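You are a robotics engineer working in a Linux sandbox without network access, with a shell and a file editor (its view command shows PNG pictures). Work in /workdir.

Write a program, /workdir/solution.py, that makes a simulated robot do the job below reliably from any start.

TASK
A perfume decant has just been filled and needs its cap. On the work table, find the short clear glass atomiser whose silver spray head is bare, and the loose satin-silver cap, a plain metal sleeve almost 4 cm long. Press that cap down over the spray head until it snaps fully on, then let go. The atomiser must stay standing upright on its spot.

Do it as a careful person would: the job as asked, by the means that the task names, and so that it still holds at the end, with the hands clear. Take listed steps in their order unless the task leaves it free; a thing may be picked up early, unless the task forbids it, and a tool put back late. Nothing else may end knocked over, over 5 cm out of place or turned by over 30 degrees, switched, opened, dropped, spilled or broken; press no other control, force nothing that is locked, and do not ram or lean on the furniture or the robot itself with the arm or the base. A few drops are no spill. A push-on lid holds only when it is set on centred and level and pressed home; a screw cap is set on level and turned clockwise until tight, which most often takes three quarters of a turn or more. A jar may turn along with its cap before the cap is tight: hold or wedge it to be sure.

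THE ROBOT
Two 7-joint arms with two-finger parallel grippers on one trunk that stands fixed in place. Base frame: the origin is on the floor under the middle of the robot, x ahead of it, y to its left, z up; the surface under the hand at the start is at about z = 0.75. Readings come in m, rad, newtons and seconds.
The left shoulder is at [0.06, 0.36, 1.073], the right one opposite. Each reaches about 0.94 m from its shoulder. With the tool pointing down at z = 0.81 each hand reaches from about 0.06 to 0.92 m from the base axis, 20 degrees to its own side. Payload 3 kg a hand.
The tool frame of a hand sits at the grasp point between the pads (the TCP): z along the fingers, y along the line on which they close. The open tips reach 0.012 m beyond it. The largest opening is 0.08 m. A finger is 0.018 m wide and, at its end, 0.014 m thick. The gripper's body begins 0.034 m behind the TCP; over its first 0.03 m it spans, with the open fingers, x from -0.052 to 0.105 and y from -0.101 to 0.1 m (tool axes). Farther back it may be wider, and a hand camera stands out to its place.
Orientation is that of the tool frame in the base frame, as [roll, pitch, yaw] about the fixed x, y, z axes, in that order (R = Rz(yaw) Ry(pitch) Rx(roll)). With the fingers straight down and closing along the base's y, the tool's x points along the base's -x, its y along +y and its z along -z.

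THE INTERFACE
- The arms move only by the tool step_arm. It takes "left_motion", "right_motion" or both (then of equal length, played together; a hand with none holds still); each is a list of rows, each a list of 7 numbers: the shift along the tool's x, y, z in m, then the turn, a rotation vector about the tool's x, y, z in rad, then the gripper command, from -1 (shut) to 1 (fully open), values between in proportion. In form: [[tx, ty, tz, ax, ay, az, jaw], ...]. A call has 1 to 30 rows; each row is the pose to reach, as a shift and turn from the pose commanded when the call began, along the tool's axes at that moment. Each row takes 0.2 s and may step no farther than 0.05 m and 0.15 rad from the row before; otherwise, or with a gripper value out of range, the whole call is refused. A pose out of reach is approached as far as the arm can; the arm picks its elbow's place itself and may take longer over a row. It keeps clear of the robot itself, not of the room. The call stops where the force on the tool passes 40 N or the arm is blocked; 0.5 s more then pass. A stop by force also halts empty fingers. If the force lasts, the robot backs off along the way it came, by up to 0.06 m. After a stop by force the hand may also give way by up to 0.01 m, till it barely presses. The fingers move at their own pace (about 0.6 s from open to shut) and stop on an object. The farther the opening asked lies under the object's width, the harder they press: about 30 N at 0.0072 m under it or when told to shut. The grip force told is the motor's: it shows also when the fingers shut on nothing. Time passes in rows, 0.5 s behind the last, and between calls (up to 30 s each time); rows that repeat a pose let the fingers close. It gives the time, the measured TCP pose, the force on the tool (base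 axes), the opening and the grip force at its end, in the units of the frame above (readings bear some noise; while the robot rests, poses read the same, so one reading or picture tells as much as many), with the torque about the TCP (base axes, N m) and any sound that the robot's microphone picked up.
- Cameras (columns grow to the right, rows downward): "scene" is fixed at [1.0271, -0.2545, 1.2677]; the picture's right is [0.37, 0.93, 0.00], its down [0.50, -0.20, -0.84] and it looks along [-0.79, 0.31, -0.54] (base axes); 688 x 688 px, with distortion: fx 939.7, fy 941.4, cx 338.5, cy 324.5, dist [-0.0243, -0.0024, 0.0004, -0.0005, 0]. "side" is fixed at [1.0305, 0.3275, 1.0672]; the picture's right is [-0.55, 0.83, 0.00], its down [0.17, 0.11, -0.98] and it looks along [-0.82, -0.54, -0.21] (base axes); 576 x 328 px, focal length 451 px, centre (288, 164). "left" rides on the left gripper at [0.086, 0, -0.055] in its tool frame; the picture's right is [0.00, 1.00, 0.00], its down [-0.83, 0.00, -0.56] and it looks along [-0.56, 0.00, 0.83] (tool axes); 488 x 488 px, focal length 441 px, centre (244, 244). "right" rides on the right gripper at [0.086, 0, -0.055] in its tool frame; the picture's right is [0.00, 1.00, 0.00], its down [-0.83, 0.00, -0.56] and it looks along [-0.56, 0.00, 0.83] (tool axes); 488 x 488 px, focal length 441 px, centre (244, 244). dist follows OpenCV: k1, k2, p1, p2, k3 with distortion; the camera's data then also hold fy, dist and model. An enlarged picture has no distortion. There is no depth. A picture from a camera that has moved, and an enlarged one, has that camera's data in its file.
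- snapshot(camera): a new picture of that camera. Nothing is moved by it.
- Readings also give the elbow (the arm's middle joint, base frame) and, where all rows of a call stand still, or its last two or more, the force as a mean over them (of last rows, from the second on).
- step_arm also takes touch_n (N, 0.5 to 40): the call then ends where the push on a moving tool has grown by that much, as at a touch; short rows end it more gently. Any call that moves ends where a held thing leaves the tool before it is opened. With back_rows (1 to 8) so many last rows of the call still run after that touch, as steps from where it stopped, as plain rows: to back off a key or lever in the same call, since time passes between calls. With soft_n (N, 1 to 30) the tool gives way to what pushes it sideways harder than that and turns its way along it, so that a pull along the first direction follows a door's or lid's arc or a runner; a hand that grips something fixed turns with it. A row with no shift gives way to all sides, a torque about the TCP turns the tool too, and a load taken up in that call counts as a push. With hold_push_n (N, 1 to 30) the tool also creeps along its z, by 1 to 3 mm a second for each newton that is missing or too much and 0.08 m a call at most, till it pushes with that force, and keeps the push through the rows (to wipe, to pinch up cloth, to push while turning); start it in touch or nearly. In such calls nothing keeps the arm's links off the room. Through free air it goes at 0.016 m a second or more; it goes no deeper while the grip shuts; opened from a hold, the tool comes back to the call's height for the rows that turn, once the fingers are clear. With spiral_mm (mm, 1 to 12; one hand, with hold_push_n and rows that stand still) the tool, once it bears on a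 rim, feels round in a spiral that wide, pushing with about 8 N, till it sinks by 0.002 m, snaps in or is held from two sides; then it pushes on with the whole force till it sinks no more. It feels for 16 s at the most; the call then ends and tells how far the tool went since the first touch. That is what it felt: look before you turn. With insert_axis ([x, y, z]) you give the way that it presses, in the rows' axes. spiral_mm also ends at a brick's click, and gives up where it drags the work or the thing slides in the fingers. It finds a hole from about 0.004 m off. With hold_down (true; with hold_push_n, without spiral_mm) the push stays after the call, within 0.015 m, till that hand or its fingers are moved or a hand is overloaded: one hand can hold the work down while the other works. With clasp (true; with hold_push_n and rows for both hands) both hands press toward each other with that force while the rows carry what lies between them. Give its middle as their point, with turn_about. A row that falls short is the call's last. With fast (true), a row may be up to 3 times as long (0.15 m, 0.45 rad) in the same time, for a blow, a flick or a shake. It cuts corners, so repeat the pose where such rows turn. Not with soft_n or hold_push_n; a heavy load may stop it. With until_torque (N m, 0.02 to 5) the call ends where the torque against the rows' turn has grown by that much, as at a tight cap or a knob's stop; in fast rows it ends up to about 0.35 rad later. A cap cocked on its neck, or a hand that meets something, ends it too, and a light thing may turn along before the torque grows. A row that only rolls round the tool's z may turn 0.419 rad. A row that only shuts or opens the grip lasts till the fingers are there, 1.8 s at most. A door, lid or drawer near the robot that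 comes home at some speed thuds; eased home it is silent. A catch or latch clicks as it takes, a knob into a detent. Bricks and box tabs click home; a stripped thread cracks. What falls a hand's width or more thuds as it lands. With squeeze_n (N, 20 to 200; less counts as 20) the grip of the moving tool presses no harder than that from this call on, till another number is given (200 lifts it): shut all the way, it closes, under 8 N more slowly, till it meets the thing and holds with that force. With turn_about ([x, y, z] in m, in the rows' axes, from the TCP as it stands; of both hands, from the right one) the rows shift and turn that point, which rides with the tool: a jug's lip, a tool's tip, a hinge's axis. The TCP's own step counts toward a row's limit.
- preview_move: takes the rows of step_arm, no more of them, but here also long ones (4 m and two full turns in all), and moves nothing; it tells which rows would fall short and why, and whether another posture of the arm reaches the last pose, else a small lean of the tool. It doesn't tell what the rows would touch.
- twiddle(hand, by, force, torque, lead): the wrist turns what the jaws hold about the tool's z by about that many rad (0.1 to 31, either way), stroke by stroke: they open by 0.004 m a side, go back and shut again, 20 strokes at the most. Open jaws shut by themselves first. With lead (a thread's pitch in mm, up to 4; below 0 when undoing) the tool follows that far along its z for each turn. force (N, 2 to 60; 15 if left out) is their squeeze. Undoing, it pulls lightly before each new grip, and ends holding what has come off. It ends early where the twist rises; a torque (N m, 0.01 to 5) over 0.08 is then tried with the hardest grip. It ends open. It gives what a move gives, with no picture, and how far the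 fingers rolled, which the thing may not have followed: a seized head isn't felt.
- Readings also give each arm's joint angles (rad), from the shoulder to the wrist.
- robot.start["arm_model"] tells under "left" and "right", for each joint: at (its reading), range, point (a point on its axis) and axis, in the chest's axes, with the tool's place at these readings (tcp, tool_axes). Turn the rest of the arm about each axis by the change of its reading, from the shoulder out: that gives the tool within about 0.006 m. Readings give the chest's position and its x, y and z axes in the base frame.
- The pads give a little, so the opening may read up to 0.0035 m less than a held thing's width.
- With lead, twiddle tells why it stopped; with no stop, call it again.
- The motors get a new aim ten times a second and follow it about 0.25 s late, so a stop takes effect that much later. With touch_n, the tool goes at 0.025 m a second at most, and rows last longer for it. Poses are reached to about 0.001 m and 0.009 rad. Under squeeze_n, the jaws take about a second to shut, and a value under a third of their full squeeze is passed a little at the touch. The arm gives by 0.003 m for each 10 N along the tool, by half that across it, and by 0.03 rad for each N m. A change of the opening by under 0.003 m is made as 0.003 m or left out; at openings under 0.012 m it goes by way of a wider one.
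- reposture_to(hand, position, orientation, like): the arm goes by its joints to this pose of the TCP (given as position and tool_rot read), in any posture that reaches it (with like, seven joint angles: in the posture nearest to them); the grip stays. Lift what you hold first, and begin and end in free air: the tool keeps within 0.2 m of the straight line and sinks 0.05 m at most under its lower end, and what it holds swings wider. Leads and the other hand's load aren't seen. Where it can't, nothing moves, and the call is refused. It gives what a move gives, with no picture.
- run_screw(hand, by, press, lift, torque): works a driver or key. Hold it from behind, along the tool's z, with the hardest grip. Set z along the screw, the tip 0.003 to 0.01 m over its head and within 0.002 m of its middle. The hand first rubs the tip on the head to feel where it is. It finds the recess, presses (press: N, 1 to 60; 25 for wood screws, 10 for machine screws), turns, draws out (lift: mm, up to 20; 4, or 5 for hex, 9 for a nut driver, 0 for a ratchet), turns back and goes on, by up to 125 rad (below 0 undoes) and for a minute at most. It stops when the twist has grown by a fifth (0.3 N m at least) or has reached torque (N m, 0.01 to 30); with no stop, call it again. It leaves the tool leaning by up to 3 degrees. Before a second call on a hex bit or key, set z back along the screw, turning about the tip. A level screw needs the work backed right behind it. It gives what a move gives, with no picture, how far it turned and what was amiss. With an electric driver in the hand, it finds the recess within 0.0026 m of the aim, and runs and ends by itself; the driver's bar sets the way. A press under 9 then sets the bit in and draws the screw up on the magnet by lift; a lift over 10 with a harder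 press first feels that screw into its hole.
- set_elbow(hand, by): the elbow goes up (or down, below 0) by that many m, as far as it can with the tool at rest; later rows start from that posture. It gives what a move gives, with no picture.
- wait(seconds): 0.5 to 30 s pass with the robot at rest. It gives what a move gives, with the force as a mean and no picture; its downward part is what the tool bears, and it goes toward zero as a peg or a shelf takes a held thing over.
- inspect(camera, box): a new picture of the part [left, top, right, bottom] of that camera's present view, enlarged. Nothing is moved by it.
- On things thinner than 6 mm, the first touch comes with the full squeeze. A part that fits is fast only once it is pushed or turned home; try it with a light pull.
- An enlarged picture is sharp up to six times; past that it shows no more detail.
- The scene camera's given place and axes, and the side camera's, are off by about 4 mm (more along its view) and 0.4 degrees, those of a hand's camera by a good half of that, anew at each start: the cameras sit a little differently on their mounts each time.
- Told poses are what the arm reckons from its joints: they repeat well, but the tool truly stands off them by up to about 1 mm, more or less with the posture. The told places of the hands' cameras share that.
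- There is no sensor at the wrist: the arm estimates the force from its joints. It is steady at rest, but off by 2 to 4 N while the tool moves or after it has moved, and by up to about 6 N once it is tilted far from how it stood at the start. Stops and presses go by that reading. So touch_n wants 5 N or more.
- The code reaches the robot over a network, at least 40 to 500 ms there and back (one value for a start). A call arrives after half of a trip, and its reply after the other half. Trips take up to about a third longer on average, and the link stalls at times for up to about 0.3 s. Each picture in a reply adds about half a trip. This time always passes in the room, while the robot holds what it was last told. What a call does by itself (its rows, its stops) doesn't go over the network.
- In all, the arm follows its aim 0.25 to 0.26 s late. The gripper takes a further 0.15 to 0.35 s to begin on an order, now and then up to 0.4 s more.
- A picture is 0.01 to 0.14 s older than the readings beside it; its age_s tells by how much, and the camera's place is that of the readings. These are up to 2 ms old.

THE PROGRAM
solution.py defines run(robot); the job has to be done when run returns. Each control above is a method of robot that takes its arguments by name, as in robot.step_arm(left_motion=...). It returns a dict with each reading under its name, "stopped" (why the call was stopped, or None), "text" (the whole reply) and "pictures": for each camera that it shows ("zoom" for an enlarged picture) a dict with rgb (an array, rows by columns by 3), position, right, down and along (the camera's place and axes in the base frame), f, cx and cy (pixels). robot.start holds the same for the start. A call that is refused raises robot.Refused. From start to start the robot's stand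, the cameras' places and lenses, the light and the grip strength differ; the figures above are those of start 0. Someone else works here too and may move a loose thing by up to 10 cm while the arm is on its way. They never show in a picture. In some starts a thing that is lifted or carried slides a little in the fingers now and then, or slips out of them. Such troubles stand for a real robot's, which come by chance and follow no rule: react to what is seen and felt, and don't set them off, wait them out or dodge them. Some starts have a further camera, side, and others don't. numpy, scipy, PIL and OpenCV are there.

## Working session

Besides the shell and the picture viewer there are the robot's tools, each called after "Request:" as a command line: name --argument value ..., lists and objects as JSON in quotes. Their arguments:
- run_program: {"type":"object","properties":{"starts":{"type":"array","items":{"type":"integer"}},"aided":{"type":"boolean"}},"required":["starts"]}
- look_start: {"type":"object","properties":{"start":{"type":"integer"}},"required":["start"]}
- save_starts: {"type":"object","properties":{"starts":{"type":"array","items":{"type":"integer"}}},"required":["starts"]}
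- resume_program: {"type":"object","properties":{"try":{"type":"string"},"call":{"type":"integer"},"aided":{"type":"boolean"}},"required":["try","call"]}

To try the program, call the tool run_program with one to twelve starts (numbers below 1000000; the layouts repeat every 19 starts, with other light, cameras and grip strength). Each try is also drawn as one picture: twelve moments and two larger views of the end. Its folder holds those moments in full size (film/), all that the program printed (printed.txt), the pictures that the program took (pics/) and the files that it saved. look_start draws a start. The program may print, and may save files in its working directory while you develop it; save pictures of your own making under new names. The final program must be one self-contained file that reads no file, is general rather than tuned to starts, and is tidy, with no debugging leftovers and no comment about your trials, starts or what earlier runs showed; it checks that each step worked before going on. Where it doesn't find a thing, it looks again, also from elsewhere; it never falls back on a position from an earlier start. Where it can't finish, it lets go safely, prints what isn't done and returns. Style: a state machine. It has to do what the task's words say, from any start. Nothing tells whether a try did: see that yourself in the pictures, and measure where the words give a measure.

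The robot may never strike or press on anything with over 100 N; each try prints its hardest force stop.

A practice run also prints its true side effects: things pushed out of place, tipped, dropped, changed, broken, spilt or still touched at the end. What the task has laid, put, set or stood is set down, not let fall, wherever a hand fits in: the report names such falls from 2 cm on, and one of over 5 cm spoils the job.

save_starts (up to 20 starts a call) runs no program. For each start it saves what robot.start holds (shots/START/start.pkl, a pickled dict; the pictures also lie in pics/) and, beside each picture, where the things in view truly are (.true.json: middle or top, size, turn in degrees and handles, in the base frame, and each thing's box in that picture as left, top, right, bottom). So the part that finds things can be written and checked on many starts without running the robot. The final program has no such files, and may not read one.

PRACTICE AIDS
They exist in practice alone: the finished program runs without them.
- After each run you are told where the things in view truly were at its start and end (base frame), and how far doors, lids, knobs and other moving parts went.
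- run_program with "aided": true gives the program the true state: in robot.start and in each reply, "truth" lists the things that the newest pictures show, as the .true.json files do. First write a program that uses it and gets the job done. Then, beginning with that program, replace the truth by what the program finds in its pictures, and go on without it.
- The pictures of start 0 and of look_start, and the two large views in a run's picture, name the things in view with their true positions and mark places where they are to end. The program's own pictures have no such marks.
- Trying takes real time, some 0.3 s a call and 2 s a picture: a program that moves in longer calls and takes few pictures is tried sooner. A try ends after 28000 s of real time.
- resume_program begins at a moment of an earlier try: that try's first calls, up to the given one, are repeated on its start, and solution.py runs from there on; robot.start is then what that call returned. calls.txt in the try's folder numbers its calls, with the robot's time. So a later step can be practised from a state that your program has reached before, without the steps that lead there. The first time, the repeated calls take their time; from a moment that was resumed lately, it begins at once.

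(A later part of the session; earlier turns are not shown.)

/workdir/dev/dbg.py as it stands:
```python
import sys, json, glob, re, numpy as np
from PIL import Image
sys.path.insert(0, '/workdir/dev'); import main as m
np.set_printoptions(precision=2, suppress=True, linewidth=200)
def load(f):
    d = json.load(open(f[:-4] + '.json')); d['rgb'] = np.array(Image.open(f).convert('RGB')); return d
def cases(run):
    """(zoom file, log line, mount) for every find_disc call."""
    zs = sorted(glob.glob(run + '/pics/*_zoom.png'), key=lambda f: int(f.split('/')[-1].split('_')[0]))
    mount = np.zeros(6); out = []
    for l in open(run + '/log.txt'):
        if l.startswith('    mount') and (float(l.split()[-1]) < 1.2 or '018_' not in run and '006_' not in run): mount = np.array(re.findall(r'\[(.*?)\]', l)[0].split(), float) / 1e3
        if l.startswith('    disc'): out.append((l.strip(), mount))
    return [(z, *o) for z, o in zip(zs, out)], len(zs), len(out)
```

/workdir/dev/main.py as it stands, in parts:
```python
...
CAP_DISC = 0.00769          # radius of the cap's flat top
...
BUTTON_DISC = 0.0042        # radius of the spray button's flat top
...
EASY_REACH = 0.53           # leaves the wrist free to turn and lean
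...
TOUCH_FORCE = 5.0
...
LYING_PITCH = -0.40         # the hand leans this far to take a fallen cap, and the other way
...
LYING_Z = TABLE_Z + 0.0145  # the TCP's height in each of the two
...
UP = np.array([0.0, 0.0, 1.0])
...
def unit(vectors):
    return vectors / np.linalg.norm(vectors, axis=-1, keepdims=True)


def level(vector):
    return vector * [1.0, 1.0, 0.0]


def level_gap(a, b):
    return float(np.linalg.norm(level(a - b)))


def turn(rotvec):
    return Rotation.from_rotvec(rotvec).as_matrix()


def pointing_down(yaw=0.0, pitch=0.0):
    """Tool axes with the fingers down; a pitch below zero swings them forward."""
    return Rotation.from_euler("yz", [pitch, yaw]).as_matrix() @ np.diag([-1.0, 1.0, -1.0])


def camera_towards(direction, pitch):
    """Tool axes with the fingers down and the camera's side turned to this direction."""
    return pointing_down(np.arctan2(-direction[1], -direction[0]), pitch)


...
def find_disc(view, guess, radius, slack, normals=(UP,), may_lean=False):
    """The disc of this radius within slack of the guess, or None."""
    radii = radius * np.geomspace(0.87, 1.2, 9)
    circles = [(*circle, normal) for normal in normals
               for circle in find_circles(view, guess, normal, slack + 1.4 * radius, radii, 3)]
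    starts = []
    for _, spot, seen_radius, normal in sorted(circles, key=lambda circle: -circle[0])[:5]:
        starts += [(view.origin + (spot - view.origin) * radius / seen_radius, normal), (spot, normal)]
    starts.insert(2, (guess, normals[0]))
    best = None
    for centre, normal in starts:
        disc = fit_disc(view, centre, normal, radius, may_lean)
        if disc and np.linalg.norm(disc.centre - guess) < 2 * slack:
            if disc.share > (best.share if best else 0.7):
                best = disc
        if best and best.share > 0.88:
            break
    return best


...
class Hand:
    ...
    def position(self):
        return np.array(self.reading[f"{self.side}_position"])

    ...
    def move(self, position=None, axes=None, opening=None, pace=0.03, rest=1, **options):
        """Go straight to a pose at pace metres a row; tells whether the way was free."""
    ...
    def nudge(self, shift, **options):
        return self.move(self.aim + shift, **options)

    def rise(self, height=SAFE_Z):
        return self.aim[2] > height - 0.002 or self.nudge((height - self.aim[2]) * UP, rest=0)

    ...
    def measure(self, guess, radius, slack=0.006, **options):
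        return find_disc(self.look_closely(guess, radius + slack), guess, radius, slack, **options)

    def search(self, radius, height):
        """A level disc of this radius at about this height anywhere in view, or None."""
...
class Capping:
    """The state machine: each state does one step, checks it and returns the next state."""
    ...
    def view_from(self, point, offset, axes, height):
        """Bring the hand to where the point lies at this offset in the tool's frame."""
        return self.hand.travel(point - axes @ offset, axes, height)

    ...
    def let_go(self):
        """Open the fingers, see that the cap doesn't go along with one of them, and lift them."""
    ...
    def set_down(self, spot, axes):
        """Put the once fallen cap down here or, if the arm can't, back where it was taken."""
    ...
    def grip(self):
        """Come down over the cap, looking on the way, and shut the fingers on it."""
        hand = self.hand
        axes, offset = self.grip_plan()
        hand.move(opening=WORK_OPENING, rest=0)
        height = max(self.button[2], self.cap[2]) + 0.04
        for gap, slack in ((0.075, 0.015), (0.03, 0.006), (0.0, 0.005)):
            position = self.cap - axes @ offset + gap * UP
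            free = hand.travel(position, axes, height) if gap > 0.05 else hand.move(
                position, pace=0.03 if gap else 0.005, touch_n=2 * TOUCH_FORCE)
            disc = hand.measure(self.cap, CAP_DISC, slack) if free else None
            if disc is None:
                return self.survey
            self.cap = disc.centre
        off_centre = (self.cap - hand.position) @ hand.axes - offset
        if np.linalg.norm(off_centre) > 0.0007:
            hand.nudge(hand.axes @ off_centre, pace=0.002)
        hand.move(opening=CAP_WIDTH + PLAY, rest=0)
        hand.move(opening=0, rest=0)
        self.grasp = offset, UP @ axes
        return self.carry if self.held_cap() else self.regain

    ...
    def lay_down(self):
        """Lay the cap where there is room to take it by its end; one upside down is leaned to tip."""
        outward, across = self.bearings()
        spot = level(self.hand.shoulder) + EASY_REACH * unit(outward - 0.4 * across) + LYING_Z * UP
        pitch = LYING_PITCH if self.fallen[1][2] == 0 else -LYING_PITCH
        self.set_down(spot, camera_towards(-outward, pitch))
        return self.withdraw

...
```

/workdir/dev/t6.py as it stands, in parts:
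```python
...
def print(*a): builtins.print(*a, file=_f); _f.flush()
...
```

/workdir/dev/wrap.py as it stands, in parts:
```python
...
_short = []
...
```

Request:
run_program --starts '[20,21,22,25,26,27]' --aided true

```text
start 20: the program ran to its end; ended at 223 s after 158 calls; force stops 0; side effects: none; picture: runs/027_start20/film.png
truly, at the start (base frame, m): spray pump middle [0.62, -0.04, 0.787], turned 90.0 degrees; short silver-capped atomiser button middle [0.62, -0.04, 0.817], slid to -0.0 (shut 0.0, open 0.003); toner cap middle [0.851, -0.214, 0.918], turned 178.0 degrees; long satin overcap middle [0.62, 0.1, 0.768], turned 90.0 degrees; short silver-capped perfume atomiser middle [0.62, -0.04, 0.777], turned 90.0 degrees; lettered box lid middle [0.722, -0.454, 0.778], turned 91.0 degrees; test tube middle [0.852, 0.192, 0.832], turned 90.0 degrees; toner bottle middle [0.851, -0.214, 0.835], turned 178.0 degrees; test tube middle [0.85, 0.167, 0.832], turned 90.0 degrees; test tube middle [0.853, 0.217, 0.832], turned 90.0 degrees; test tube middle [0.848, 0.142, 0.832], turned 90.0 degrees; flat gift box middle [0.722, -0.454, 0.77], turned 91.0 degrees; test tube middle [0.846, 0.117, 0.832], turned 90.0 degrees; square sample cap middle [0.882, 0.215, 0.838], turned 98.0 degrees; wide sample cap middle [0.877, 0.14, 0.82], turned 90.0 degrees; flacon cap middle [0.829, -0.129, 0.764], turned 93.0 degrees
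truly, at the end (base frame, m): spray pump middle [0.62, -0.04, 0.787], turned 90.0 degrees; long satin overcap middle [0.62, -0.04, 0.816], turned 136.0 degrees; short silver-capped atomiser button middle [0.62, -0.04, 0.817], slid to -0.0 (shut 0.0, open 0.003); short silver-capped perfume atomiser middle [0.62, -0.04, 0.777], turned 90.0 degrees; toner cap middle [0.851, -0.214, 0.918], turned 178.0 degrees; flacon cap middle [0.833, -0.021, 0.764], turned 84.0 degrees; flacon cap middle [0.829, -0.129, 0.764], turned 93.0 degrees; test tube middle [0.846, 0.117, 0.832], turned 90.0 degrees; test tube middle [0.848, 0.142, 0.832], turned 90.0 degrees; toner bottle middle [0.851, -0.214, 0.835], turned 178.0 degrees; dropper cap middle [0.896, 0.049, 0.806], turned 125.0 degrees; test tube middle [0.85, 0.167, 0.832], turned 90.0 degrees; sample cap middle [0.883, -0.189, 0.815], turned 90.0 degrees; black perfume flacon middle [0.886, -0.027, 0.764], turned 84.0 degrees; wide sample cap middle [0.877, 0.14, 0.82], turned 90.0 degrees; green perfume flacon middle [0.881, -0.126, 0.764], turned 93.0 degrees
truly, parts that move: short silver-capped atomiser button slides from 0 (shut) to 3 (open) mm: -0 at the start, -0 to -0 on the way, -0 at the end
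The cap is snapped on and the atomiser stands upright.
survey calibrate grip heard: thud regain survey seek_fallen_cap size_up open pick_up | stand_up | withdraw survey calibrate grip carry align lower | press heard: snap check finish

start 21: the program ran to its end; ended at 224 s after 187 calls; force stops 0; side effects: decant work overcap tipped; picture: runs/027_start21/film.png
truly, at the start (base frame, m): spray pump middle [0.52, -0.09, 0.787], turned 90.0 degrees; toner cap middle [0.751, -0.264, 0.918], turned 178.0 degrees; short silver-capped atomiser button middle [0.52, -0.09, 0.817], slid to -0.0 (shut 0.0, open 0.003); toner bottle middle [0.751, -0.264, 0.835], turned 178.0 degrees; short silver-capped perfume atomiser middle [0.52, -0.09, 0.777], turned 90.0 degrees; sample cap middle [0.783, -0.239, 0.815], turned 90.0 degrees; sample cap middle [0.792, -0.261, 0.814], turned 90.0 degrees; flacon cap middle [0.729, -0.179, 0.764], turned 93.0 degrees; test tube middle [0.753, 0.167, 0.832], turned 90.0 degrees; test tube middle [0.752, 0.142, 0.832], turned 90.0 degrees; wide sample cap middle [0.808, -0.26, 0.813], turned 90.0 degrees; white-capped sample tube middle [0.783, -0.239, 0.781], turned 90.0 degrees; test tube middle [0.75, 0.117, 0.832], turned 90.0 degrees; square sample cap middle [0.782, 0.165, 0.838], turned 98.0 degrees; square sample cap middle [0.781, 0.14, 0.842], turned 86.0 degrees; yellow-capped sample tube middle [0.792, -0.261, 0.781], turned 90.0 degrees
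truly, at the end (base frame, m): spray pump middle [0.52, -0.09, 0.787], turned 90.0 degrees; lettered box lid middle [0.622, -0.504, 0.778], turned 91.0 degrees; flat gift box middle [0.622, -0.504, 0.77], turned 91.0 degrees; short silver-capped atomiser button middle [0.52, -0.09, 0.817], slid to -0.0 (shut 0.0, open 0.003); large storage basket middle [0.626, 0.482, 0.83], turned 89.0 degrees; white wiping cloth middle [0.625, 0.42, 0.754], its own corners [[0.688, 0.364, 0.754], [0.67, 0.492, 0.754], [0.561, 0.477, 0.754], [0.579, 0.348, 0.755]], 100% lying open; short silver-capped perfume atomiser middle [0.52, -0.09, 0.777], turned 90.0 degrees; toner cap middle [0.751, -0.264, 0.918], turned 178.0 degrees
truly, parts that move: short silver-capped atomiser button slides from 0 (shut) to 3 (open) mm: -0 at the start, -0 to -0 on the way, -0 at the end
Not done: the cap is not known to be snapped on, as the cap can't be found.
survey calibrate grip heard: thud regain survey pick_up noswing noswing noswing | withdraw survey seek_fallen_cap size_up closed pick_up | lay_down | withdraw survey seek_fallen_cap give_up

start 22: the program ran to its end; ended at 222 s after 129 calls; force stops 0; side effects: decant work overcap tipped; decant work overcap on the floor; picture: runs/027_start22/film.png
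truly, at the start (base frame, m): spray pump middle [0.57, -0.09, 0.787], turned 90.0 degrees; long satin overcap middle [0.57, 0.05, 0.768], turned 90.0 degrees; short silver-capped atomiser button middle [0.57, -0.09, 0.817], slid to -0.0 (shut 0.0, open 0.003); toner cap middle [0.801, -0.264, 0.918], turned 178.0 degrees; test tube middle [0.803, 0.167, 0.832], turned 90.0 degrees; test tube middle [0.802, 0.142, 0.832], turned 90.0 degrees; test tube middle [0.8, 0.117, 0.832], turned 90.0 degrees; lettered box lid middle [0.672, -0.504, 0.778], turned 91.0 degrees; test tube middle [0.798, 0.092, 0.832], turned 90.0 degrees; short silver-capped perfume atomiser middle [0.57, -0.09, 0.777], turned 90.0 degrees; test tube middle [0.796, 0.067, 0.832], turned 90.0 degrees; square sample cap middle [0.831, 0.14, 0.842], turned 86.0 degrees; square sample cap middle [0.832, 0.165, 0.838], turned 98.0 degrees; toner bottle middle [0.801, -0.264, 0.835], turned 178.0 degrees; flat gift box middle [0.672, -0.504, 0.77], turned 91.0 degrees; wide sample cap middle [0.827, 0.09, 0.82], turned 90.0 degrees
truly, at the end (base frame, m): spray pump middle [0.57, -0.09, 0.787], turned 90.0 degrees; lettered box lid middle [0.672, -0.504, 0.778], turned 91.0 degrees; flat gift box middle [0.672, -0.504, 0.77], turned 91.0 degrees; short silver-capped atomiser button middle [0.57, -0.09, 0.817], slid to -0.0 (shut 0.0, open 0.003)
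truly, parts that move: short silver-capped atomiser button slides from 0 (shut) to 3 (open) mm: -0 at the start, -0 to -0 on the way, -0 at the end
Not done: the cap is not known to be snapped on, as the cap can't be found.
survey calibrate grip heard: thud regain survey seek_fallen_cap size_up open pick_up | lay_down | heard: thud, thud withdraw survey seek_fallen_cap give_up

start 25: the program ran to its end; ended at 248 s after 145 calls; force stops 0; side effects: decant work overcap tipped; picture: runs/027_start25/film.png
truly, at the start (base frame, m): spray pump middle [0.52, -0.09, 0.787], turned 90.0 degrees; toner cap middle [0.751, -0.264, 0.918], turned 178.0 degrees; test tube middle [0.75, 0.117, 0.832], turned 90.0 degrees; test tube middle [0.752, 0.142, 0.832], turned 90.0 degrees; test tube middle [0.748, 0.092, 0.832], turned 90.0 degrees; test tube middle [0.753, 0.167, 0.832], turned 90.0 degrees; test tube middle [0.746, 0.067, 0.832], turned 90.0 degrees; square sample cap middle [0.781, 0.14, 0.842], turned 86.0 degrees; square sample cap middle [0.782, 0.165, 0.838], turned 98.0 degrees; long satin overcap middle [0.52, 0.05, 0.768], turned 90.0 degrees; wide sample cap middle [0.777, 0.09, 0.82], turned 90.0 degrees; toner bottle middle [0.751, -0.264, 0.835], turned 178.0 degrees; yellow-capped sample vial middle [0.781, 0.14, 0.798], turned 86.0 degrees; test tube rack middle [0.763, 0.104, 0.786], turned 86.0 degrees; red-capped sample vial middle [0.782, 0.165, 0.796], turned 98.0 degrees; gold-capped sample vial middle [0.777, 0.09, 0.787], turned 90.0 degrees
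truly, at the end (base frame, m): spray pump middle [0.52, -0.09, 0.787], turned 90.0 degrees; lettered box lid middle [0.622, -0.504, 0.778], turned 91.0 degrees; flat gift box middle [0.622, -0.504, 0.77], turned 91.0 degrees; short silver-capped atomiser button middle [0.52, -0.09, 0.817], slid to -0.0 (shut 0.0, open 0.003); large storage basket middle [0.626, 0.482, 0.83], turned 89.0 degrees; white wiping cloth middle [0.625, 0.42, 0.754], its own corners [[0.688, 0.364, 0.754], [0.67, 0.492, 0.754], [0.561, 0.477, 0.754], [0.579, 0.348, 0.755]], 100% lying open; short silver-capped perfume atomiser middle [0.52, -0.09, 0.777], turned 90.0 degrees
truly, parts that move: short silver-capped atomiser button slides from 0 (shut) to 3 (open) mm: -0 at the start, -0 to -0 on the way, -0 at the end
Not done: the cap is not known to be snapped on, as the cap can't be found.
survey calibrate grip regain survey seek_fallen_cap size_up open pick_up | lay_down | withdraw survey seek_fallen_cap give_up

start 26: the program ran to its end; ended at 336 s after 219 calls; force stops 0; side effects: none; picture: runs/027_start26/film.png
truly, at the start (base frame, m): spray pump middle [0.57, -0.09, 0.787], turned 90.0 degrees; toner cap middle [0.801, -0.264, 0.918], turned 178.0 degrees; toner bottle middle [0.801, -0.264, 0.835], turned 178.0 degrees; test tube middle [0.803, 0.167, 0.832], turned 90.0 degrees; test tube middle [0.802, 0.142, 0.832], turned 90.0 degrees; short silver-capped atomiser button middle [0.57, -0.09, 0.817], slid to -0.0 (shut 0.0, open 0.003); test tube middle [0.8, 0.117, 0.832], turned 90.0 degrees; sample cap middle [0.833, -0.239, 0.815], turned 90.0 degrees; test tube middle [0.798, 0.092, 0.832], turned 90.0 degrees; square sample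 cap middle [0.831, 0.14, 0.842], turned 86.0 degrees; test tube middle [0.796, 0.067, 0.832], turned 90.0 degrees; square sample cap middle [0.832, 0.165, 0.838], turned 98.0 degrees; wide sample cap middle [0.858, -0.26, 0.813], turned 90.0 degrees; long satin overcap middle [0.57, 0.05, 0.768], turned 90.0 degrees; flacon cap middle [0.779, -0.179, 0.764], turned 93.0 degrees; wide sample cap middle [0.827, 0.09, 0.82], turned 90.0 degrees
truly, at the end (base frame, m): spray pump middle [0.57, -0.09, 0.787], turned 90.0 degrees; long satin overcap middle [0.57, -0.09, 0.816], turned -107.0 degrees; short silver-capped atomiser button middle [0.57, -0.09, 0.817], slid to -0.0 (shut 0.0, open 0.003); short silver-capped perfume atomiser middle [0.57, -0.09, 0.777], turned 90.0 degrees; toner cap middle [0.801, -0.264, 0.918], turned 178.0 degrees; flacon cap middle [0.783, -0.071, 0.764], turned 84.0 degrees; flacon cap middle [0.779, -0.179, 0.764], turned 93.0 degrees; test tube middle [0.796, 0.067, 0.832], turned 90.0 degrees; test tube middle [0.798, 0.092, 0.832], turned 90.0 degrees; toner bottle middle [0.801, -0.264, 0.835], turned 178.0 degrees; dropper cap middle [0.847, 0.0, 0.806], turned 125.0 degrees; sample cap middle [0.833, -0.239, 0.815], turned 90.0 degrees; test tube middle [0.8, 0.117, 0.832], turned 90.0 degrees; black perfume flacon middle [0.836, -0.077, 0.764], turned 84.0 degrees; wide sample cap middle [0.827, 0.09, 0.82], turned 90.0 degrees; green perfume flacon middle [0.831, -0.176, 0.764], turned 93.0 degrees
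truly, parts that move: short silver-capped atomiser button slides from 0 (shut) to 3 (open) mm: -0 at the start, -0 to -0 on the way, -0 at the end
The cap is snapped on and the atomiser stands upright.
survey calibrate grip heard: thud regain survey seek_fallen_cap size_up closed pick_up noswing | lay_down | withdraw survey seek_fallen_cap size_up closed pick_up | stand_up | withdraw survey grip carry align lower | | press heard: snap check finish

start 27: the program ran to its end; ended at 189 s after 160 calls; force stops 0; side effects: none; picture: runs/027_start27/film.png
truly, at the start (base frame, m): spray pump middle [0.62, -0.09, 0.787], turned 90.0 degrees; toner cap middle [0.851, -0.264, 0.918], turned 178.0 degrees; short silver-capped atomiser button middle [0.62, -0.09, 0.817], slid to -0.0 (shut 0.0, open 0.003); long satin overcap middle [0.62, 0.05, 0.768], turned 90.0 degrees; lettered box lid middle [0.722, -0.504, 0.778], turned 91.0 degrees; short silver-capped perfume atomiser middle [0.62, -0.09, 0.777], turned 90.0 degrees; toner bottle middle [0.851, -0.264, 0.835], turned 178.0 degrees; flat gift box middle [0.722, -0.504, 0.77], turned 91.0 degrees; flacon cap middle [0.829, -0.179, 0.764], turned 93.0 degrees; test tube middle [0.852, 0.142, 0.832], turned 90.0 degrees; test tube middle [0.85, 0.117, 0.832], turned 90.0 degrees; test tube middle [0.853, 0.167, 0.832], turned 90.0 degrees; test tube middle [0.848, 0.092, 0.832], turned 90.0 degrees; test tube middle [0.846, 0.067, 0.832], turned 90.0 degrees; green perfume flacon middle [0.881, -0.176, 0.764], turned 93.0 degrees; square sample cap middle [0.881, 0.14, 0.842], turned 86.0 degrees
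truly, at the end (base frame, m): spray pump middle [0.62, -0.089, 0.787], turned 90.0 degrees; long satin overcap middle [0.62, -0.089, 0.816], turned 32.0 degrees; short silver-capped atomiser button middle [0.62, -0.089, 0.817], slid to -0.0 (shut 0.0, open 0.003); short silver-capped perfume atomiser middle [0.62, -0.089, 0.777], turned 90.0 degrees; toner cap middle [0.851, -0.264, 0.918], turned 178.0 degrees; flacon cap middle [0.833, -0.071, 0.764], turned 84.0 degrees; flacon cap middle [0.829, -0.179, 0.764], turned 93.0 degrees; test tube middle [0.846, 0.067, 0.832], turned 90.0 degrees; test tube middle [0.848, 0.092, 0.832], turned 90.0 degrees; toner bottle middle [0.851, -0.264, 0.835], turned 178.0 degrees; dropper cap middle [0.897, 0.0, 0.806], turned 125.0 degrees; test tube middle [0.85, 0.117, 0.832], turned 90.0 degrees; sample cap middle [0.883, -0.239, 0.815], turned 90.0 degrees; black perfume flacon middle [0.886, -0.077, 0.764], turned 84.0 degrees; wide sample cap middle [0.877, 0.09, 0.82], turned 90.0 degrees; green perfume flacon middle [0.881, -0.176, 0.764], turned 93.0 degrees
truly, parts that move: short silver-capped atomiser button slides from 0 (shut) to 3 (open) mm: -0 at the start, -0 to -0 on the way, -0 at the end; silver button slides from 0 (shut) to 3 (open) mm: -0 at the start, -0 to -0 on the way, -0 at the end
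The cap is snapped on and the atomiser stands upright.
survey calibrate grip heard: thud, thud regain survey seek_fallen_cap size_up open pick_up | stand_up | withdraw survey grip carry align lower | press heard: snap check finish
```

```bash
cd /workdir; for r in 21 22 25 26; do echo "--- $r"; awk '/== lay_down/{n++} n==1' runs/027_start$r/log.txt | awk '/== seek/{exit} 1' | grep -v "disc\|swing" | sed -n '5,9p;12,30p' | grep -v "^  [0-9].*w0.0[78]" | head -7 | cut -c1-130; done; grep -m2 -A9 "== pick_up" runs/027_start21/log.txt | head -3;  awk '/== pick_up/{n++} n==1' runs/027_start21/log.txt | grep -v swing | sed -n '5,13p' | cut -c1-130; grep -B2 -m1 "== pick_up" runs/027_start21/log.txt | cut -c1-130
```

```text
--- 21
  165.0 l p[239.8 -92.2 885.3] e[-0.38  0.08 -1.73] F[0.8, 0.3, -0.2] w0.0156 g32.4 
  166.9 l p[ 273.1 -124.7  775.3] e[-0.46  0.28 -1.2 ] F[1.2, 1.8, -0.1] w0.0156 g31.9 
  170.0 l p[ 273.3 -124.6  765.3] e[-0.26  0.38  0.  ] F[1.0, 1.0, 1.2] w0.0156 g32.1 ['stopped in row 13 (left hand): the force o
  171.6 l p[ 273.3 -124.6  765.3] e[-0.26  0.38  0.  ] F[1.1, 0.9, 1.0] w0.0276 g0.1 
== withdraw left
== survey left
    truth [('atomiser', [0.52, -0.09, 0.777], 0, 90.0), (' overcap', [0.273, -0.125, 0.758], 89, -134.0)]
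--- 22
  140.5 l p[263.2 -81.5 888. ] e[-0.22  0.89  0.97] F[2.1, 0.4, -1.2] w0.0355 g41.6 
  142.8 l p[ 297.4 -112.4  777.1] e[-1.04  0.93  0.6 ] F[0.1, 0.2, -0.1] w0.0355 g42.2 
  147.4 l p[ 297.8 -112.6  762.6] e[-0.64  0.73  0.  ] F[0.1, -0.8, 1.2] w0.0355 g41.9 ['stopped in row 18 (left hand): the force 
  149.5 l p[ 295.8 -114.2  763.5] e[-2.64 -0.87  0.9 ] F[-3.5, -2.1, 1.4] w0.047 g0.1 ['heard: thud, thud']
== withdraw left
== survey left
    truth [('atomiser', [0.57, -0.09, 0.777], 0, 90.0)]
--- 25
  160.2 l p[240.9 -92.  886.9] e[-0.39  0.05 -0.13] F[0.3, 0.1, 0.1] w0.0156 g30.8 
  162.6 l p[ 274.8 -124.4  776.4] e[ 0.07  0.3  -0.1 ] F[0.0, -0.6, -1.6] w0.0156 g30.8 
  165.6 l p[ 275.  -124.7  769.1] e[ 0.27 -0.    0.  ] F[-0.4, 0.0, 0.7] w0.0156 g31.2 ['stopped in row 10 (left hand): the force 
  167.8 l p[ 275.  -124.8  769.2] e[ 0.27 -0.1   0.1 ] F[-0.3, 0.0, 0.8] w0.0276 g0.3 
== withdraw left
== survey left
    truth [('atomiser', [0.52, -0.09, 0.777], 0, 90.0), (' overcap', [0.275, -0.125, 0.758], 90, -135.0)]
--- 26
  135.6 r p[361.9  22.5 886.9] e[ 0.44  0.3  -0.13] F[-1.4, -0.9, 1.3] w0.0372 g38.4 
  137.8 r p[402.6  43.6 776. ] e[-0.16 -0.46 -0.5 ] F[-2.0, -2.3, 1.7] w0.0372 g38.9 
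  141.4 r p[402.6  43.2 765.7] e[-0.16 -0.86  0.  ] F[-1.8, -1.7, 1.3] w0.0372 g39.0 ['stopped in row 14 (right hand): the force o
  143.3 r p[402.5  43.3 765.7] e[-0.26 -0.76  0.  ] F[-1.8, -1.4, 1.0] w0.0492 g0.0 
== withdraw right
== survey right
    truth [(' overcap', [0.397, 0.039, 0.758], 90, -140.0), ('atomiser', [0.57, -0.09, 0.777], 0, 90.0)]
== pick_up right
  65.0 r p[ 359.7 -220.4 1050.5] e[-0.3 -0.4  0.5] F[0.1, 2.3, -0.6] w0.0602 g0.1 
    swing False [ 359.7 -220.4 1050.5] [0.384, -0.679, 0.051, 2.754, 0.037, 1.065, 0.407]
  74.9 r p[528.8  42.2 886.8] e[-0.59 -0.47 -0.23] F[-1.4, 1.8, 1.0] w0.0602 g0.2 
  76.9 r p[551.    0.5 780.1] e[ 0.86 -0.3   3.6 ] F[-0.2, -1.2, 9.0] w0.0601 g0.0 
  78.0 r p[551.1   0.6 780.3] e[ 0.96 -0.2   0.  ] F[-0.1, 1.5, 2.5] w0.0602 g0.5 ['stopped in row 3 (right hand): the force on th
  78.9 r p[550.6   0.3 780.6] e[-0.5 -0.3 -0.7] F[-0.2, 1.4, 0.9] w0.0602 g0.0 
  80.5 r p[550.6   0.5 780.8] e[-0.5 -0.1 -0.5] F[0.1, 1.1, 1.4] w0.0 g24.7 
  82.7 r p[530.6  42.5 891.3] e[ 0.25  0.03 -0.53] F[1.0, 2.9, 0.5] w0.0 g25.1 
== withdraw right
  84.2 r p[530.7  42.5 891.2] e[ 0.35  0.03 -0.63] F[1.1, 3.0, 0.6] w0.0797 g0.1 
  85.4 r p[530.9  43.1 969.7] e[ 0.55  0.63 -0.3 ] F[-0.1, 0.3, -0.4] w0.0797 g0.1 
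    truth [('atomiser', [0.52, -0.09, 0.777], 0, 90.0), (' overcap', [0.587, 0.029, 0.758], 90, 125.0)]
    disc 26 0.00769 c [550.14   0.8  787.03] n [0. 0.] share 0.71
== pick_up right
```

```bash
cd /workdir/dev; cat > shares.py <<'E'
from dbg import *
import ast
T, F = [], []
for r in sorted(glob.glob('../runs/02[14567]_start*')):
    st = ''; truth = None
    for l in open(r + '/log.txt'):
        if l.startswith('== '): st = l.split()[1]
        if l.startswith('    truth'): truth = ast.literal_eval(l[10:])
        if l.startswith('    disc') and ' c ' in l and st in ('survey', 'seek_atomiser'):
            c = np.array(re.findall(r'\[(.*?)\]', l)[0].split(), float) / 1e3; sh = float(l.split()[-1]); cap = '0.00769' in l
            if abs(c[2] - (0.786 if cap else 0.822)) > 0.018: continue
            ok = any(np.hypot(*(c[:2] - t[1][:2])) < 0.012 and t[2] != 90 and (t[0] == ' overcap') == cap for t in truth)
            (T if ok else F).append((sh, cap, r[8:], c.round(3).tolist()))
print(len(T), sorted(T)[:8]); print(sorted(F))
E
python3 shares.py
```

```text
126 [(0.8, False, '026_start25', [0.52, -0.088, 0.823]), (0.8, False, '026_start25', [0.52, -0.088, 0.823]), (0.8, False, '027_start25', [0.516, -0.09, 0.825]), (0.8, False, '027_start25', [0.519, -0.089, 0.822]), (0.81, False, '021_start25', [0.519, -0.089, 0.822]), (0.81, False, '021_start30', [0.568, -0.088, 0.823]), (0.81, False, '026_start25', [0.52, -0.088, 0.823]), (0.81, False, '027_start22', [0.571, -0.088, 0.822])]
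[(0.71, True, '027_start21', [0.55, 0.001, 0.787]), (1.0, True, '026_start26', [0.45, -0.171, 0.77])]
```

```bash
cd /workdir; grep -h "share" runs/02[134567]_*/log.txt | awk '{print $3, $NF}' | awk '$2<0.83' | sort | uniq -c | tr '\n' ';'; grep -h "share" runs/02[134567]_*/log.txt | wc -l;  grep "share 0.7[0-5]" runs/02[134567]_*/log.txt | cut -c1-130
```

```text
      1 0.0042 0.79;     13 0.0042 0.80;     15 0.0042 0.81;     29 0.0042 0.82;      1 0.00769 0.71;      2 0.00769 0.72;      1 0.00769 0.82;1105
runs/026_start23/log.txt:    disc 14 0.00769 c [626.87 -21.45 963.58] n [-24.8   -6.54] share 0.72
runs/026_start23/log.txt:    disc 18 0.00769 c [662.25 -18.73 953.24] n [-17.6  -31.54] share 0.72
runs/027_start21/log.txt:    disc 26 0.00769 c [550.14   0.8  787.03] n [0. 0.] share 0.71
```

```bash
cd /workdir; python3 - <<'E'
s=open('dev/main.py').read()
def rep(a,b):
    global s
    assert s.count(a)==1,(s.count(a),a)
    s=s.replace(a,b)
rep("(best.share if best else 0.7)","(best.share if best else 0.75)")
rep('''        spot = level(self.hand.shoulder) + EASY_REACH * unit(outward - 0.4 * across) + LYING_Z * UP
        pitch = LYING_PITCH if self.fallen[1][2] == 0 else -LYING_PITCH
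        self.set_down(spot, camera_towards(-outward, pitch))
''','''        pitch = LYING_PITCH if self.fallen[1][2] == 0 else -LYING_PITCH
        self.set_down(level(self.button) - 0.18 * across + LYING_Z * UP, camera_towards(-outward, pitch))
''')
open('dev/main.py','w').write(s)
E
cat > dev/t10.py <<'E'

# scenario chain: cap set close to the atomiser; beliefs shifted; cap dropped onto the head
_carry = Capping.carry; _lower = Capping.lower; _align = Capping.align
def _c(self):
    hand = self.hand
    if self.visits['carry'] == 1:
        rng = np.random.default_rng(int(hand.position[0] * 1e5 + hand.position[1] * 1e7))
        d = rng.uniform(0.04, 0.06); a = rng.uniform(-0.4, 0.4); way = turn(a * UP) @ np.array([0, 1.0, 0])
        # stand it near the atomiser from a steep lean, then let it drop the last bit
        hand.nudge(0.03 * UP); self.let_go.__func__  # keep
        hand.nudge(-0.0295 * UP); self.let_go()
        axes = pointing_down(); off = np.array([0.001, 0, 0.007])
        hand.move(self.cap - axes @ off, axes, pace=0.01); hand.move(opening=0, rest=0); self.grasp = off, UP @ axes
        hand.nudge(0.004 * UP)
        to = level(self.button + d * way) + hand.aim[2] * UP
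        hand.move(to, pace=0.01); hand.nudge(-0.006 * UP, pace=0.001, touch_n=5); self.let_go(); _short.append('MOVED%.0f' % (d * 1e3))
        return self.grip      # the program still believes in the old place
    if self.visits['carry'] == 2:
        self.button = self.button + [0.05, -0.06, 0]; _short.append('SHIFT')
    return _carry(self)
_c.__name__ = 'carry'; Capping.carry = _c
E
cat > dev/t11.py <<'E'

_lower = Capping.lower
def _l(self):
    if self.visits['lower'] == 1:
        self.hand.nudge(-0.012 * UP, pace=0.002); self.hand.move(opening=0.03, rest=3); self.hand.move(opening=0.0); _short.append('DROP')
        return self.align
    return _lower(self)
_l.__name__ = 'lower'; Capping.lower = _l
E
cat dev/main.py dev/wrap.py dev/t10.py > solution.py; python3 -c "import solution"; rm -f log.txt
```

```text
(no output)
```

Request:
run_program --starts '[32,33,34]' --aided true

```text
start 32: the program ran to its end; ended at 148 s after 117 calls; force stops 0; side effects: none; picture: runs/028_start32/film.png
truly, at the start (base frame, m): spray pump middle [0.57, -0.09, 0.787], turned 90.0 degrees; test tube middle [0.803, 0.167, 0.832], turned 90.0 degrees; test tube middle [0.802, 0.142, 0.832], turned 90.0 degrees; test tube middle [0.8, 0.117, 0.832], turned 90.0 degrees; square sample cap middle [0.832, 0.165, 0.838], turned 98.0 degrees; square sample cap middle [0.831, 0.14, 0.842], turned 86.0 degrees; test tube middle [0.798, 0.092, 0.832], turned 90.0 degrees; short silver-capped atomiser button middle [0.57, -0.09, 0.817], slid to -0.0 (shut 0.0, open 0.003); test tube middle [0.796, 0.067, 0.832], turned 90.0 degrees; toner cap middle [0.801, -0.264, 0.918], turned 178.0 degrees; red-capped sample vial middle [0.832, 0.165, 0.796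], turned 98.0 degrees; wide sample cap middle [0.827, 0.09, 0.82], turned 90.0 degrees; yellow-capped sample vial middle [0.831, 0.14, 0.798], turned 86.0 degrees; short silver-capped perfume atomiser middle [0.57, -0.09, 0.777], turned 90.0 degrees; long satin overcap middle [0.57, 0.05, 0.768], turned 90.0 degrees; test tube rack middle [0.813, 0.104, 0.786], turned 86.0 degrees
truly, at the end (base frame, m): spray pump middle [0.571, -0.09, 0.787], turned 90.0 degrees; long satin overcap middle [0.571, -0.09, 0.816], turned 55.0 degrees; short silver-capped atomiser button middle [0.571, -0.09, 0.817], slid to -0.0 (shut 0.0, open 0.003); short silver-capped perfume atomiser middle [0.571, -0.09, 0.777], turned 90.0 degrees; toner cap middle [0.801, -0.264, 0.918], turned 178.0 degrees; flacon cap middle [0.783, -0.071, 0.764], turned 84.0 degrees; flacon cap middle [0.779, -0.179, 0.764], turned 93.0 degrees; test tube middle [0.796, 0.067, 0.832], turned 90.0 degrees; test tube middle [0.798, 0.092, 0.832], turned 90.0 degrees; toner bottle middle [0.801, -0.264, 0.835], turned 178.0 degrees; dropper cap middle [0.847, 0.0, 0.806], turned 125.0 degrees; test tube middle [0.8, 0.117, 0.832], turned 90.0 degrees; sample cap middle [0.833, -0.239, 0.815], turned 90.0 degrees; black perfume flacon middle [0.836, -0.077, 0.764], turned 84.0 degrees; wide sample cap middle [0.827, 0.09, 0.82], turned 90.0 degrees; green perfume flacon middle [0.831, -0.176, 0.764], turned 93.0 degrees
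truly, parts that move: short silver-capped atomiser button slides from 0 (shut) to 3 (open) mm: -0 at the start, -0 to -0 on the way, -0 at the end
The cap is snapped on and the atomiser stands upright.
survey calibrate grip MOVED54 grip survey grip SHIFT carry align none seek_atomiser carry align lower | press heard: snap check finish

start 33: the program ran to its end; ended at 132 s after 116 calls; force stops 0; side effects: none; picture: runs/028_start33/film.png
truly, at the start (base frame, m): spray pump middle [0.57, -0.09, 0.787], turned 90.0 degrees; long satin overcap middle [0.57, 0.05, 0.768], turned 90.0 degrees; short silver-capped atomiser button middle [0.57, -0.09, 0.817], slid to -0.0 (shut 0.0, open 0.003); short silver-capped perfume atomiser middle [0.57, -0.09, 0.777], turned 90.0 degrees; test tube middle [0.8, 0.117, 0.832], turned 90.0 degrees; test tube middle [0.802, 0.142, 0.832], turned 90.0 degrees; test tube middle [0.798, 0.092, 0.832], turned 90.0 degrees; toner cap middle [0.801, -0.264, 0.918], turned 178.0 degrees; test tube middle [0.803, 0.167, 0.832], turned 90.0 degrees; test tube middle [0.796, 0.067, 0.832], turned 90.0 degrees; lettered box lid middle [0.672, -0.504, 0.778], turned 91.0 degrees; square sample cap middle [0.832, 0.165, 0.838], turned 98.0 degrees; wide sample cap middle [0.827, 0.09, 0.82], turned 90.0 degrees; toner bottle middle [0.801, -0.264, 0.835], turned 178.0 degrees; flat gift box middle [0.672, -0.504, 0.77], turned 91.0 degrees; test tube rack middle [0.813, 0.104, 0.786], turned 86.0 degrees
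truly, at the end (base frame, m): spray pump middle [0.57, -0.09, 0.787], turned 90.0 degrees; long satin overcap middle [0.57, -0.09, 0.816], turned 55.0 degrees; short silver-capped atomiser button middle [0.57, -0.09, 0.817], slid to -0.0 (shut 0.0, open 0.003); short silver-capped perfume atomiser middle [0.57, -0.09, 0.777], turned 90.0 degrees; toner cap middle [0.801, -0.264, 0.918], turned 178.0 degrees; flacon cap middle [0.783, -0.071, 0.764], turned 84.0 degrees; flacon cap middle [0.779, -0.179, 0.764], turned 93.0 degrees; test tube middle [0.796, 0.067, 0.832], turned 90.0 degrees; test tube middle [0.798, 0.092, 0.832], turned 90.0 degrees; toner bottle middle [0.801, -0.264, 0.835], turned 178.0 degrees; dropper cap middle [0.847, 0.0, 0.806], turned 125.0 degrees; test tube middle [0.8, 0.117, 0.832], turned 90.0 degrees; sample cap middle [0.833, -0.239, 0.815], turned 90.0 degrees; black perfume flacon middle [0.836, -0.077, 0.764], turned 84.0 degrees; wide sample cap middle [0.827, 0.09, 0.82], turned 90.0 degrees; green perfume flacon middle [0.831, -0.176, 0.764], turned 93.0 degrees
truly, parts that move: short silver-capped atomiser button slides from 0 (shut) to 3 (open) mm: -0 at the start, -0 to -0 on the way, -0 at the end
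The cap is snapped on and the atomiser stands upright.
survey calibrate grip | MOVED52 grip survey grip SHIFT carry align none seek_atomiser carry align lower | press heard: snap check finish

start 34: the program ran to its end; ended at 170 s after 128 calls; force stops 0; side effects: none; picture: runs/028_start34/film.png
truly, at the start (base frame, m): spray pump middle [0.57, -0.09, 0.787], turned 90.0 degrees; toner cap middle [0.801, -0.264, 0.918], turned 178.0 degrees; long satin overcap middle [0.57, 0.05, 0.768], turned 90.0 degrees; short silver-capped atomiser button middle [0.57, -0.09, 0.817], slid to -0.0 (shut 0.0, open 0.003); toner bottle middle [0.801, -0.264, 0.835], turned 178.0 degrees; short silver-capped perfume atomiser middle [0.57, -0.09, 0.777], turned 90.0 degrees; lettered box lid middle [0.672, -0.504, 0.778], turned 91.0 degrees; flacon cap middle [0.779, -0.179, 0.764], turned 93.0 degrees; wide sample cap middle [0.858, -0.26, 0.813], turned 90.0 degrees; flat gift box middle [0.672, -0.504, 0.77], turned 91.0 degrees; test tube middle [0.803, 0.167, 0.832], turned 90.0 degrees; test tube middle [0.802, 0.142, 0.832], turned 90.0 degrees; test tube middle [0.8, 0.117, 0.832], turned 90.0 degrees; test tube middle [0.798, 0.092, 0.832], turned 90.0 degrees; test tube middle [0.796, 0.067, 0.832], turned 90.0 degrees; wide frosted sample tube middle [0.858, -0.26, 0.78], turned 90.0 degrees
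truly, at the end (base frame, m): spray pump middle [0.57, -0.088, 0.787], turned 90.0 degrees; long satin overcap middle [0.57, -0.088, 0.816], turned 46.0 degrees; short silver-capped atomiser button middle [0.57, -0.088, 0.817], slid to -0.0 (shut 0.0, open 0.003); short silver-capped perfume atomiser middle [0.57, -0.088, 0.777], turned 90.0 degrees; toner cap middle [0.801, -0.264, 0.918], turned 178.0 degrees; flacon cap middle [0.783, -0.071, 0.764], turned 84.0 degrees; flacon cap middle [0.779, -0.179, 0.764], turned 93.0 degrees; test tube middle [0.796, 0.067, 0.832], turned 90.0 degrees; test tube middle [0.798, 0.092, 0.832], turned 90.0 degrees; toner bottle middle [0.801, -0.264, 0.835], turned 178.0 degrees; dropper cap middle [0.847, 0.0, 0.806], turned 125.0 degrees; test tube middle [0.8, 0.117, 0.832], turned 90.0 degrees; sample cap middle [0.833, -0.239, 0.815], turned 90.0 degrees; black perfume flacon middle [0.836, -0.077, 0.764], turned 84.0 degrees; wide sample cap middle [0.827, 0.09, 0.82], turned 90.0 degrees; green perfume flacon middle [0.831, -0.176, 0.764], turned 93.0 degrees
truly, parts that move: short silver-capped atomiser button slides from 0 (shut) to 3 (open) mm: -0 at the start, -0 to -0 on the way, -0 at the end; silver button slides from 0 (shut) to 3 (open) mm: -0 at the start, -0 to -0 on the way, -0 at the end
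The cap is snapped on and the atomiser stands upright.
survey calibrate grip | MOVED41 grip survey grip SHIFT carry align none seek_atomiser carry align lower | press heard: snap PEEL PEEL check finish
```

```bash
cd /workdir; cat > dev/t12.py <<'E'

_S = {}
_survey = Capping.survey; _carry = Capping.carry; _lower = Capping.lower; _align = Capping.align
def _s(self):
    if 'k' not in _S:
        _S['k'] = int(open('/workdir/dev/pick.txt').read()) if False else None
    return _survey(self)
def _c(self):
    hand = self.hand
    if self.visits['carry'] == 1:      # lay it on its side; the first verdict on its ends is then flipped
        hand.nudge(0.03 * UP); hand.move(axes=pointing_down(0, 0.8)); hand.nudge(-0.02 * UP); hand.move(opening=0.03, rest=4)
        hand.rise(); hand.move(axes=pointing_down()); return self.regain
    return _carry(self)
_c.__name__ = 'carry'; Capping.carry = _c
_ec = end_is_closed
def end_is_closed(*a):
    r = _ec(*a); _short.append('closed' if r else 'open')
    if self_job[0].visits['stand_up'] == 0: _short.append('FLIPPED'); return not r
    return r
self_job = []
_init = Capping.__init__
def _i(self, r): _init(self, r); self_job.append(self)
Capping.__init__ = _i
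def _l(self):
    if self.visits['lower'] == 1:
        self.hand.nudge(-0.012 * UP, pace=0.002); self.hand.move(opening=0.03, rest=3); self.hand.move(opening=0.0); _short.append('DROP')
        return self.align
    return _lower(self)
_l.__name__ = 'lower'; Capping.lower = _l
E
python3 - <<'E'
s=open('/workdir/dev/main.py').read()
def rep(a,b):
    global s
    assert s.count(a)==1,(s.count(a),a)
    s=s.replace(a,b)
i=s.index("        height = max(self.button[2], self.cap[2]) + 0.04"); j=s.index("        off_centre = ")
s=s[:i]+'''        free = self.view_from(self.cap + 0.075 * UP, offset, axes, max(self.button[2], self.cap[2]) + 0.04)
        nearby = hand.search(BUTTON_DISC, self.button[2])
        if nearby and level_gap(nearby.centre, self.button) > 0.015 and level_gap(nearby.centre, self.cap) < 0.13:
            return self.survey
        for slack, gap, pace in ((0.015, 0.03, 0.03), (0.006, 0.0, 0.005), (0.005, None, None)):
            disc = hand.measure(self.cap, CAP_DISC, slack) if free else None
            if disc is None:
                return self.survey
            self.cap = disc.centre
            if gap is not None:
                free = hand.move(self.cap - axes @ offset + gap * UP, pace=pace, touch_n=2 * TOUCH_FORCE)
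'''+s[j:]
open('/workdir/dev/main.py','w').write(s)
E
cat dev/main.py dev/wrap.py dev/t12.py > solution.py; python3 -c "import solution"; rm -f log.txt
```

```text
(no output)
```

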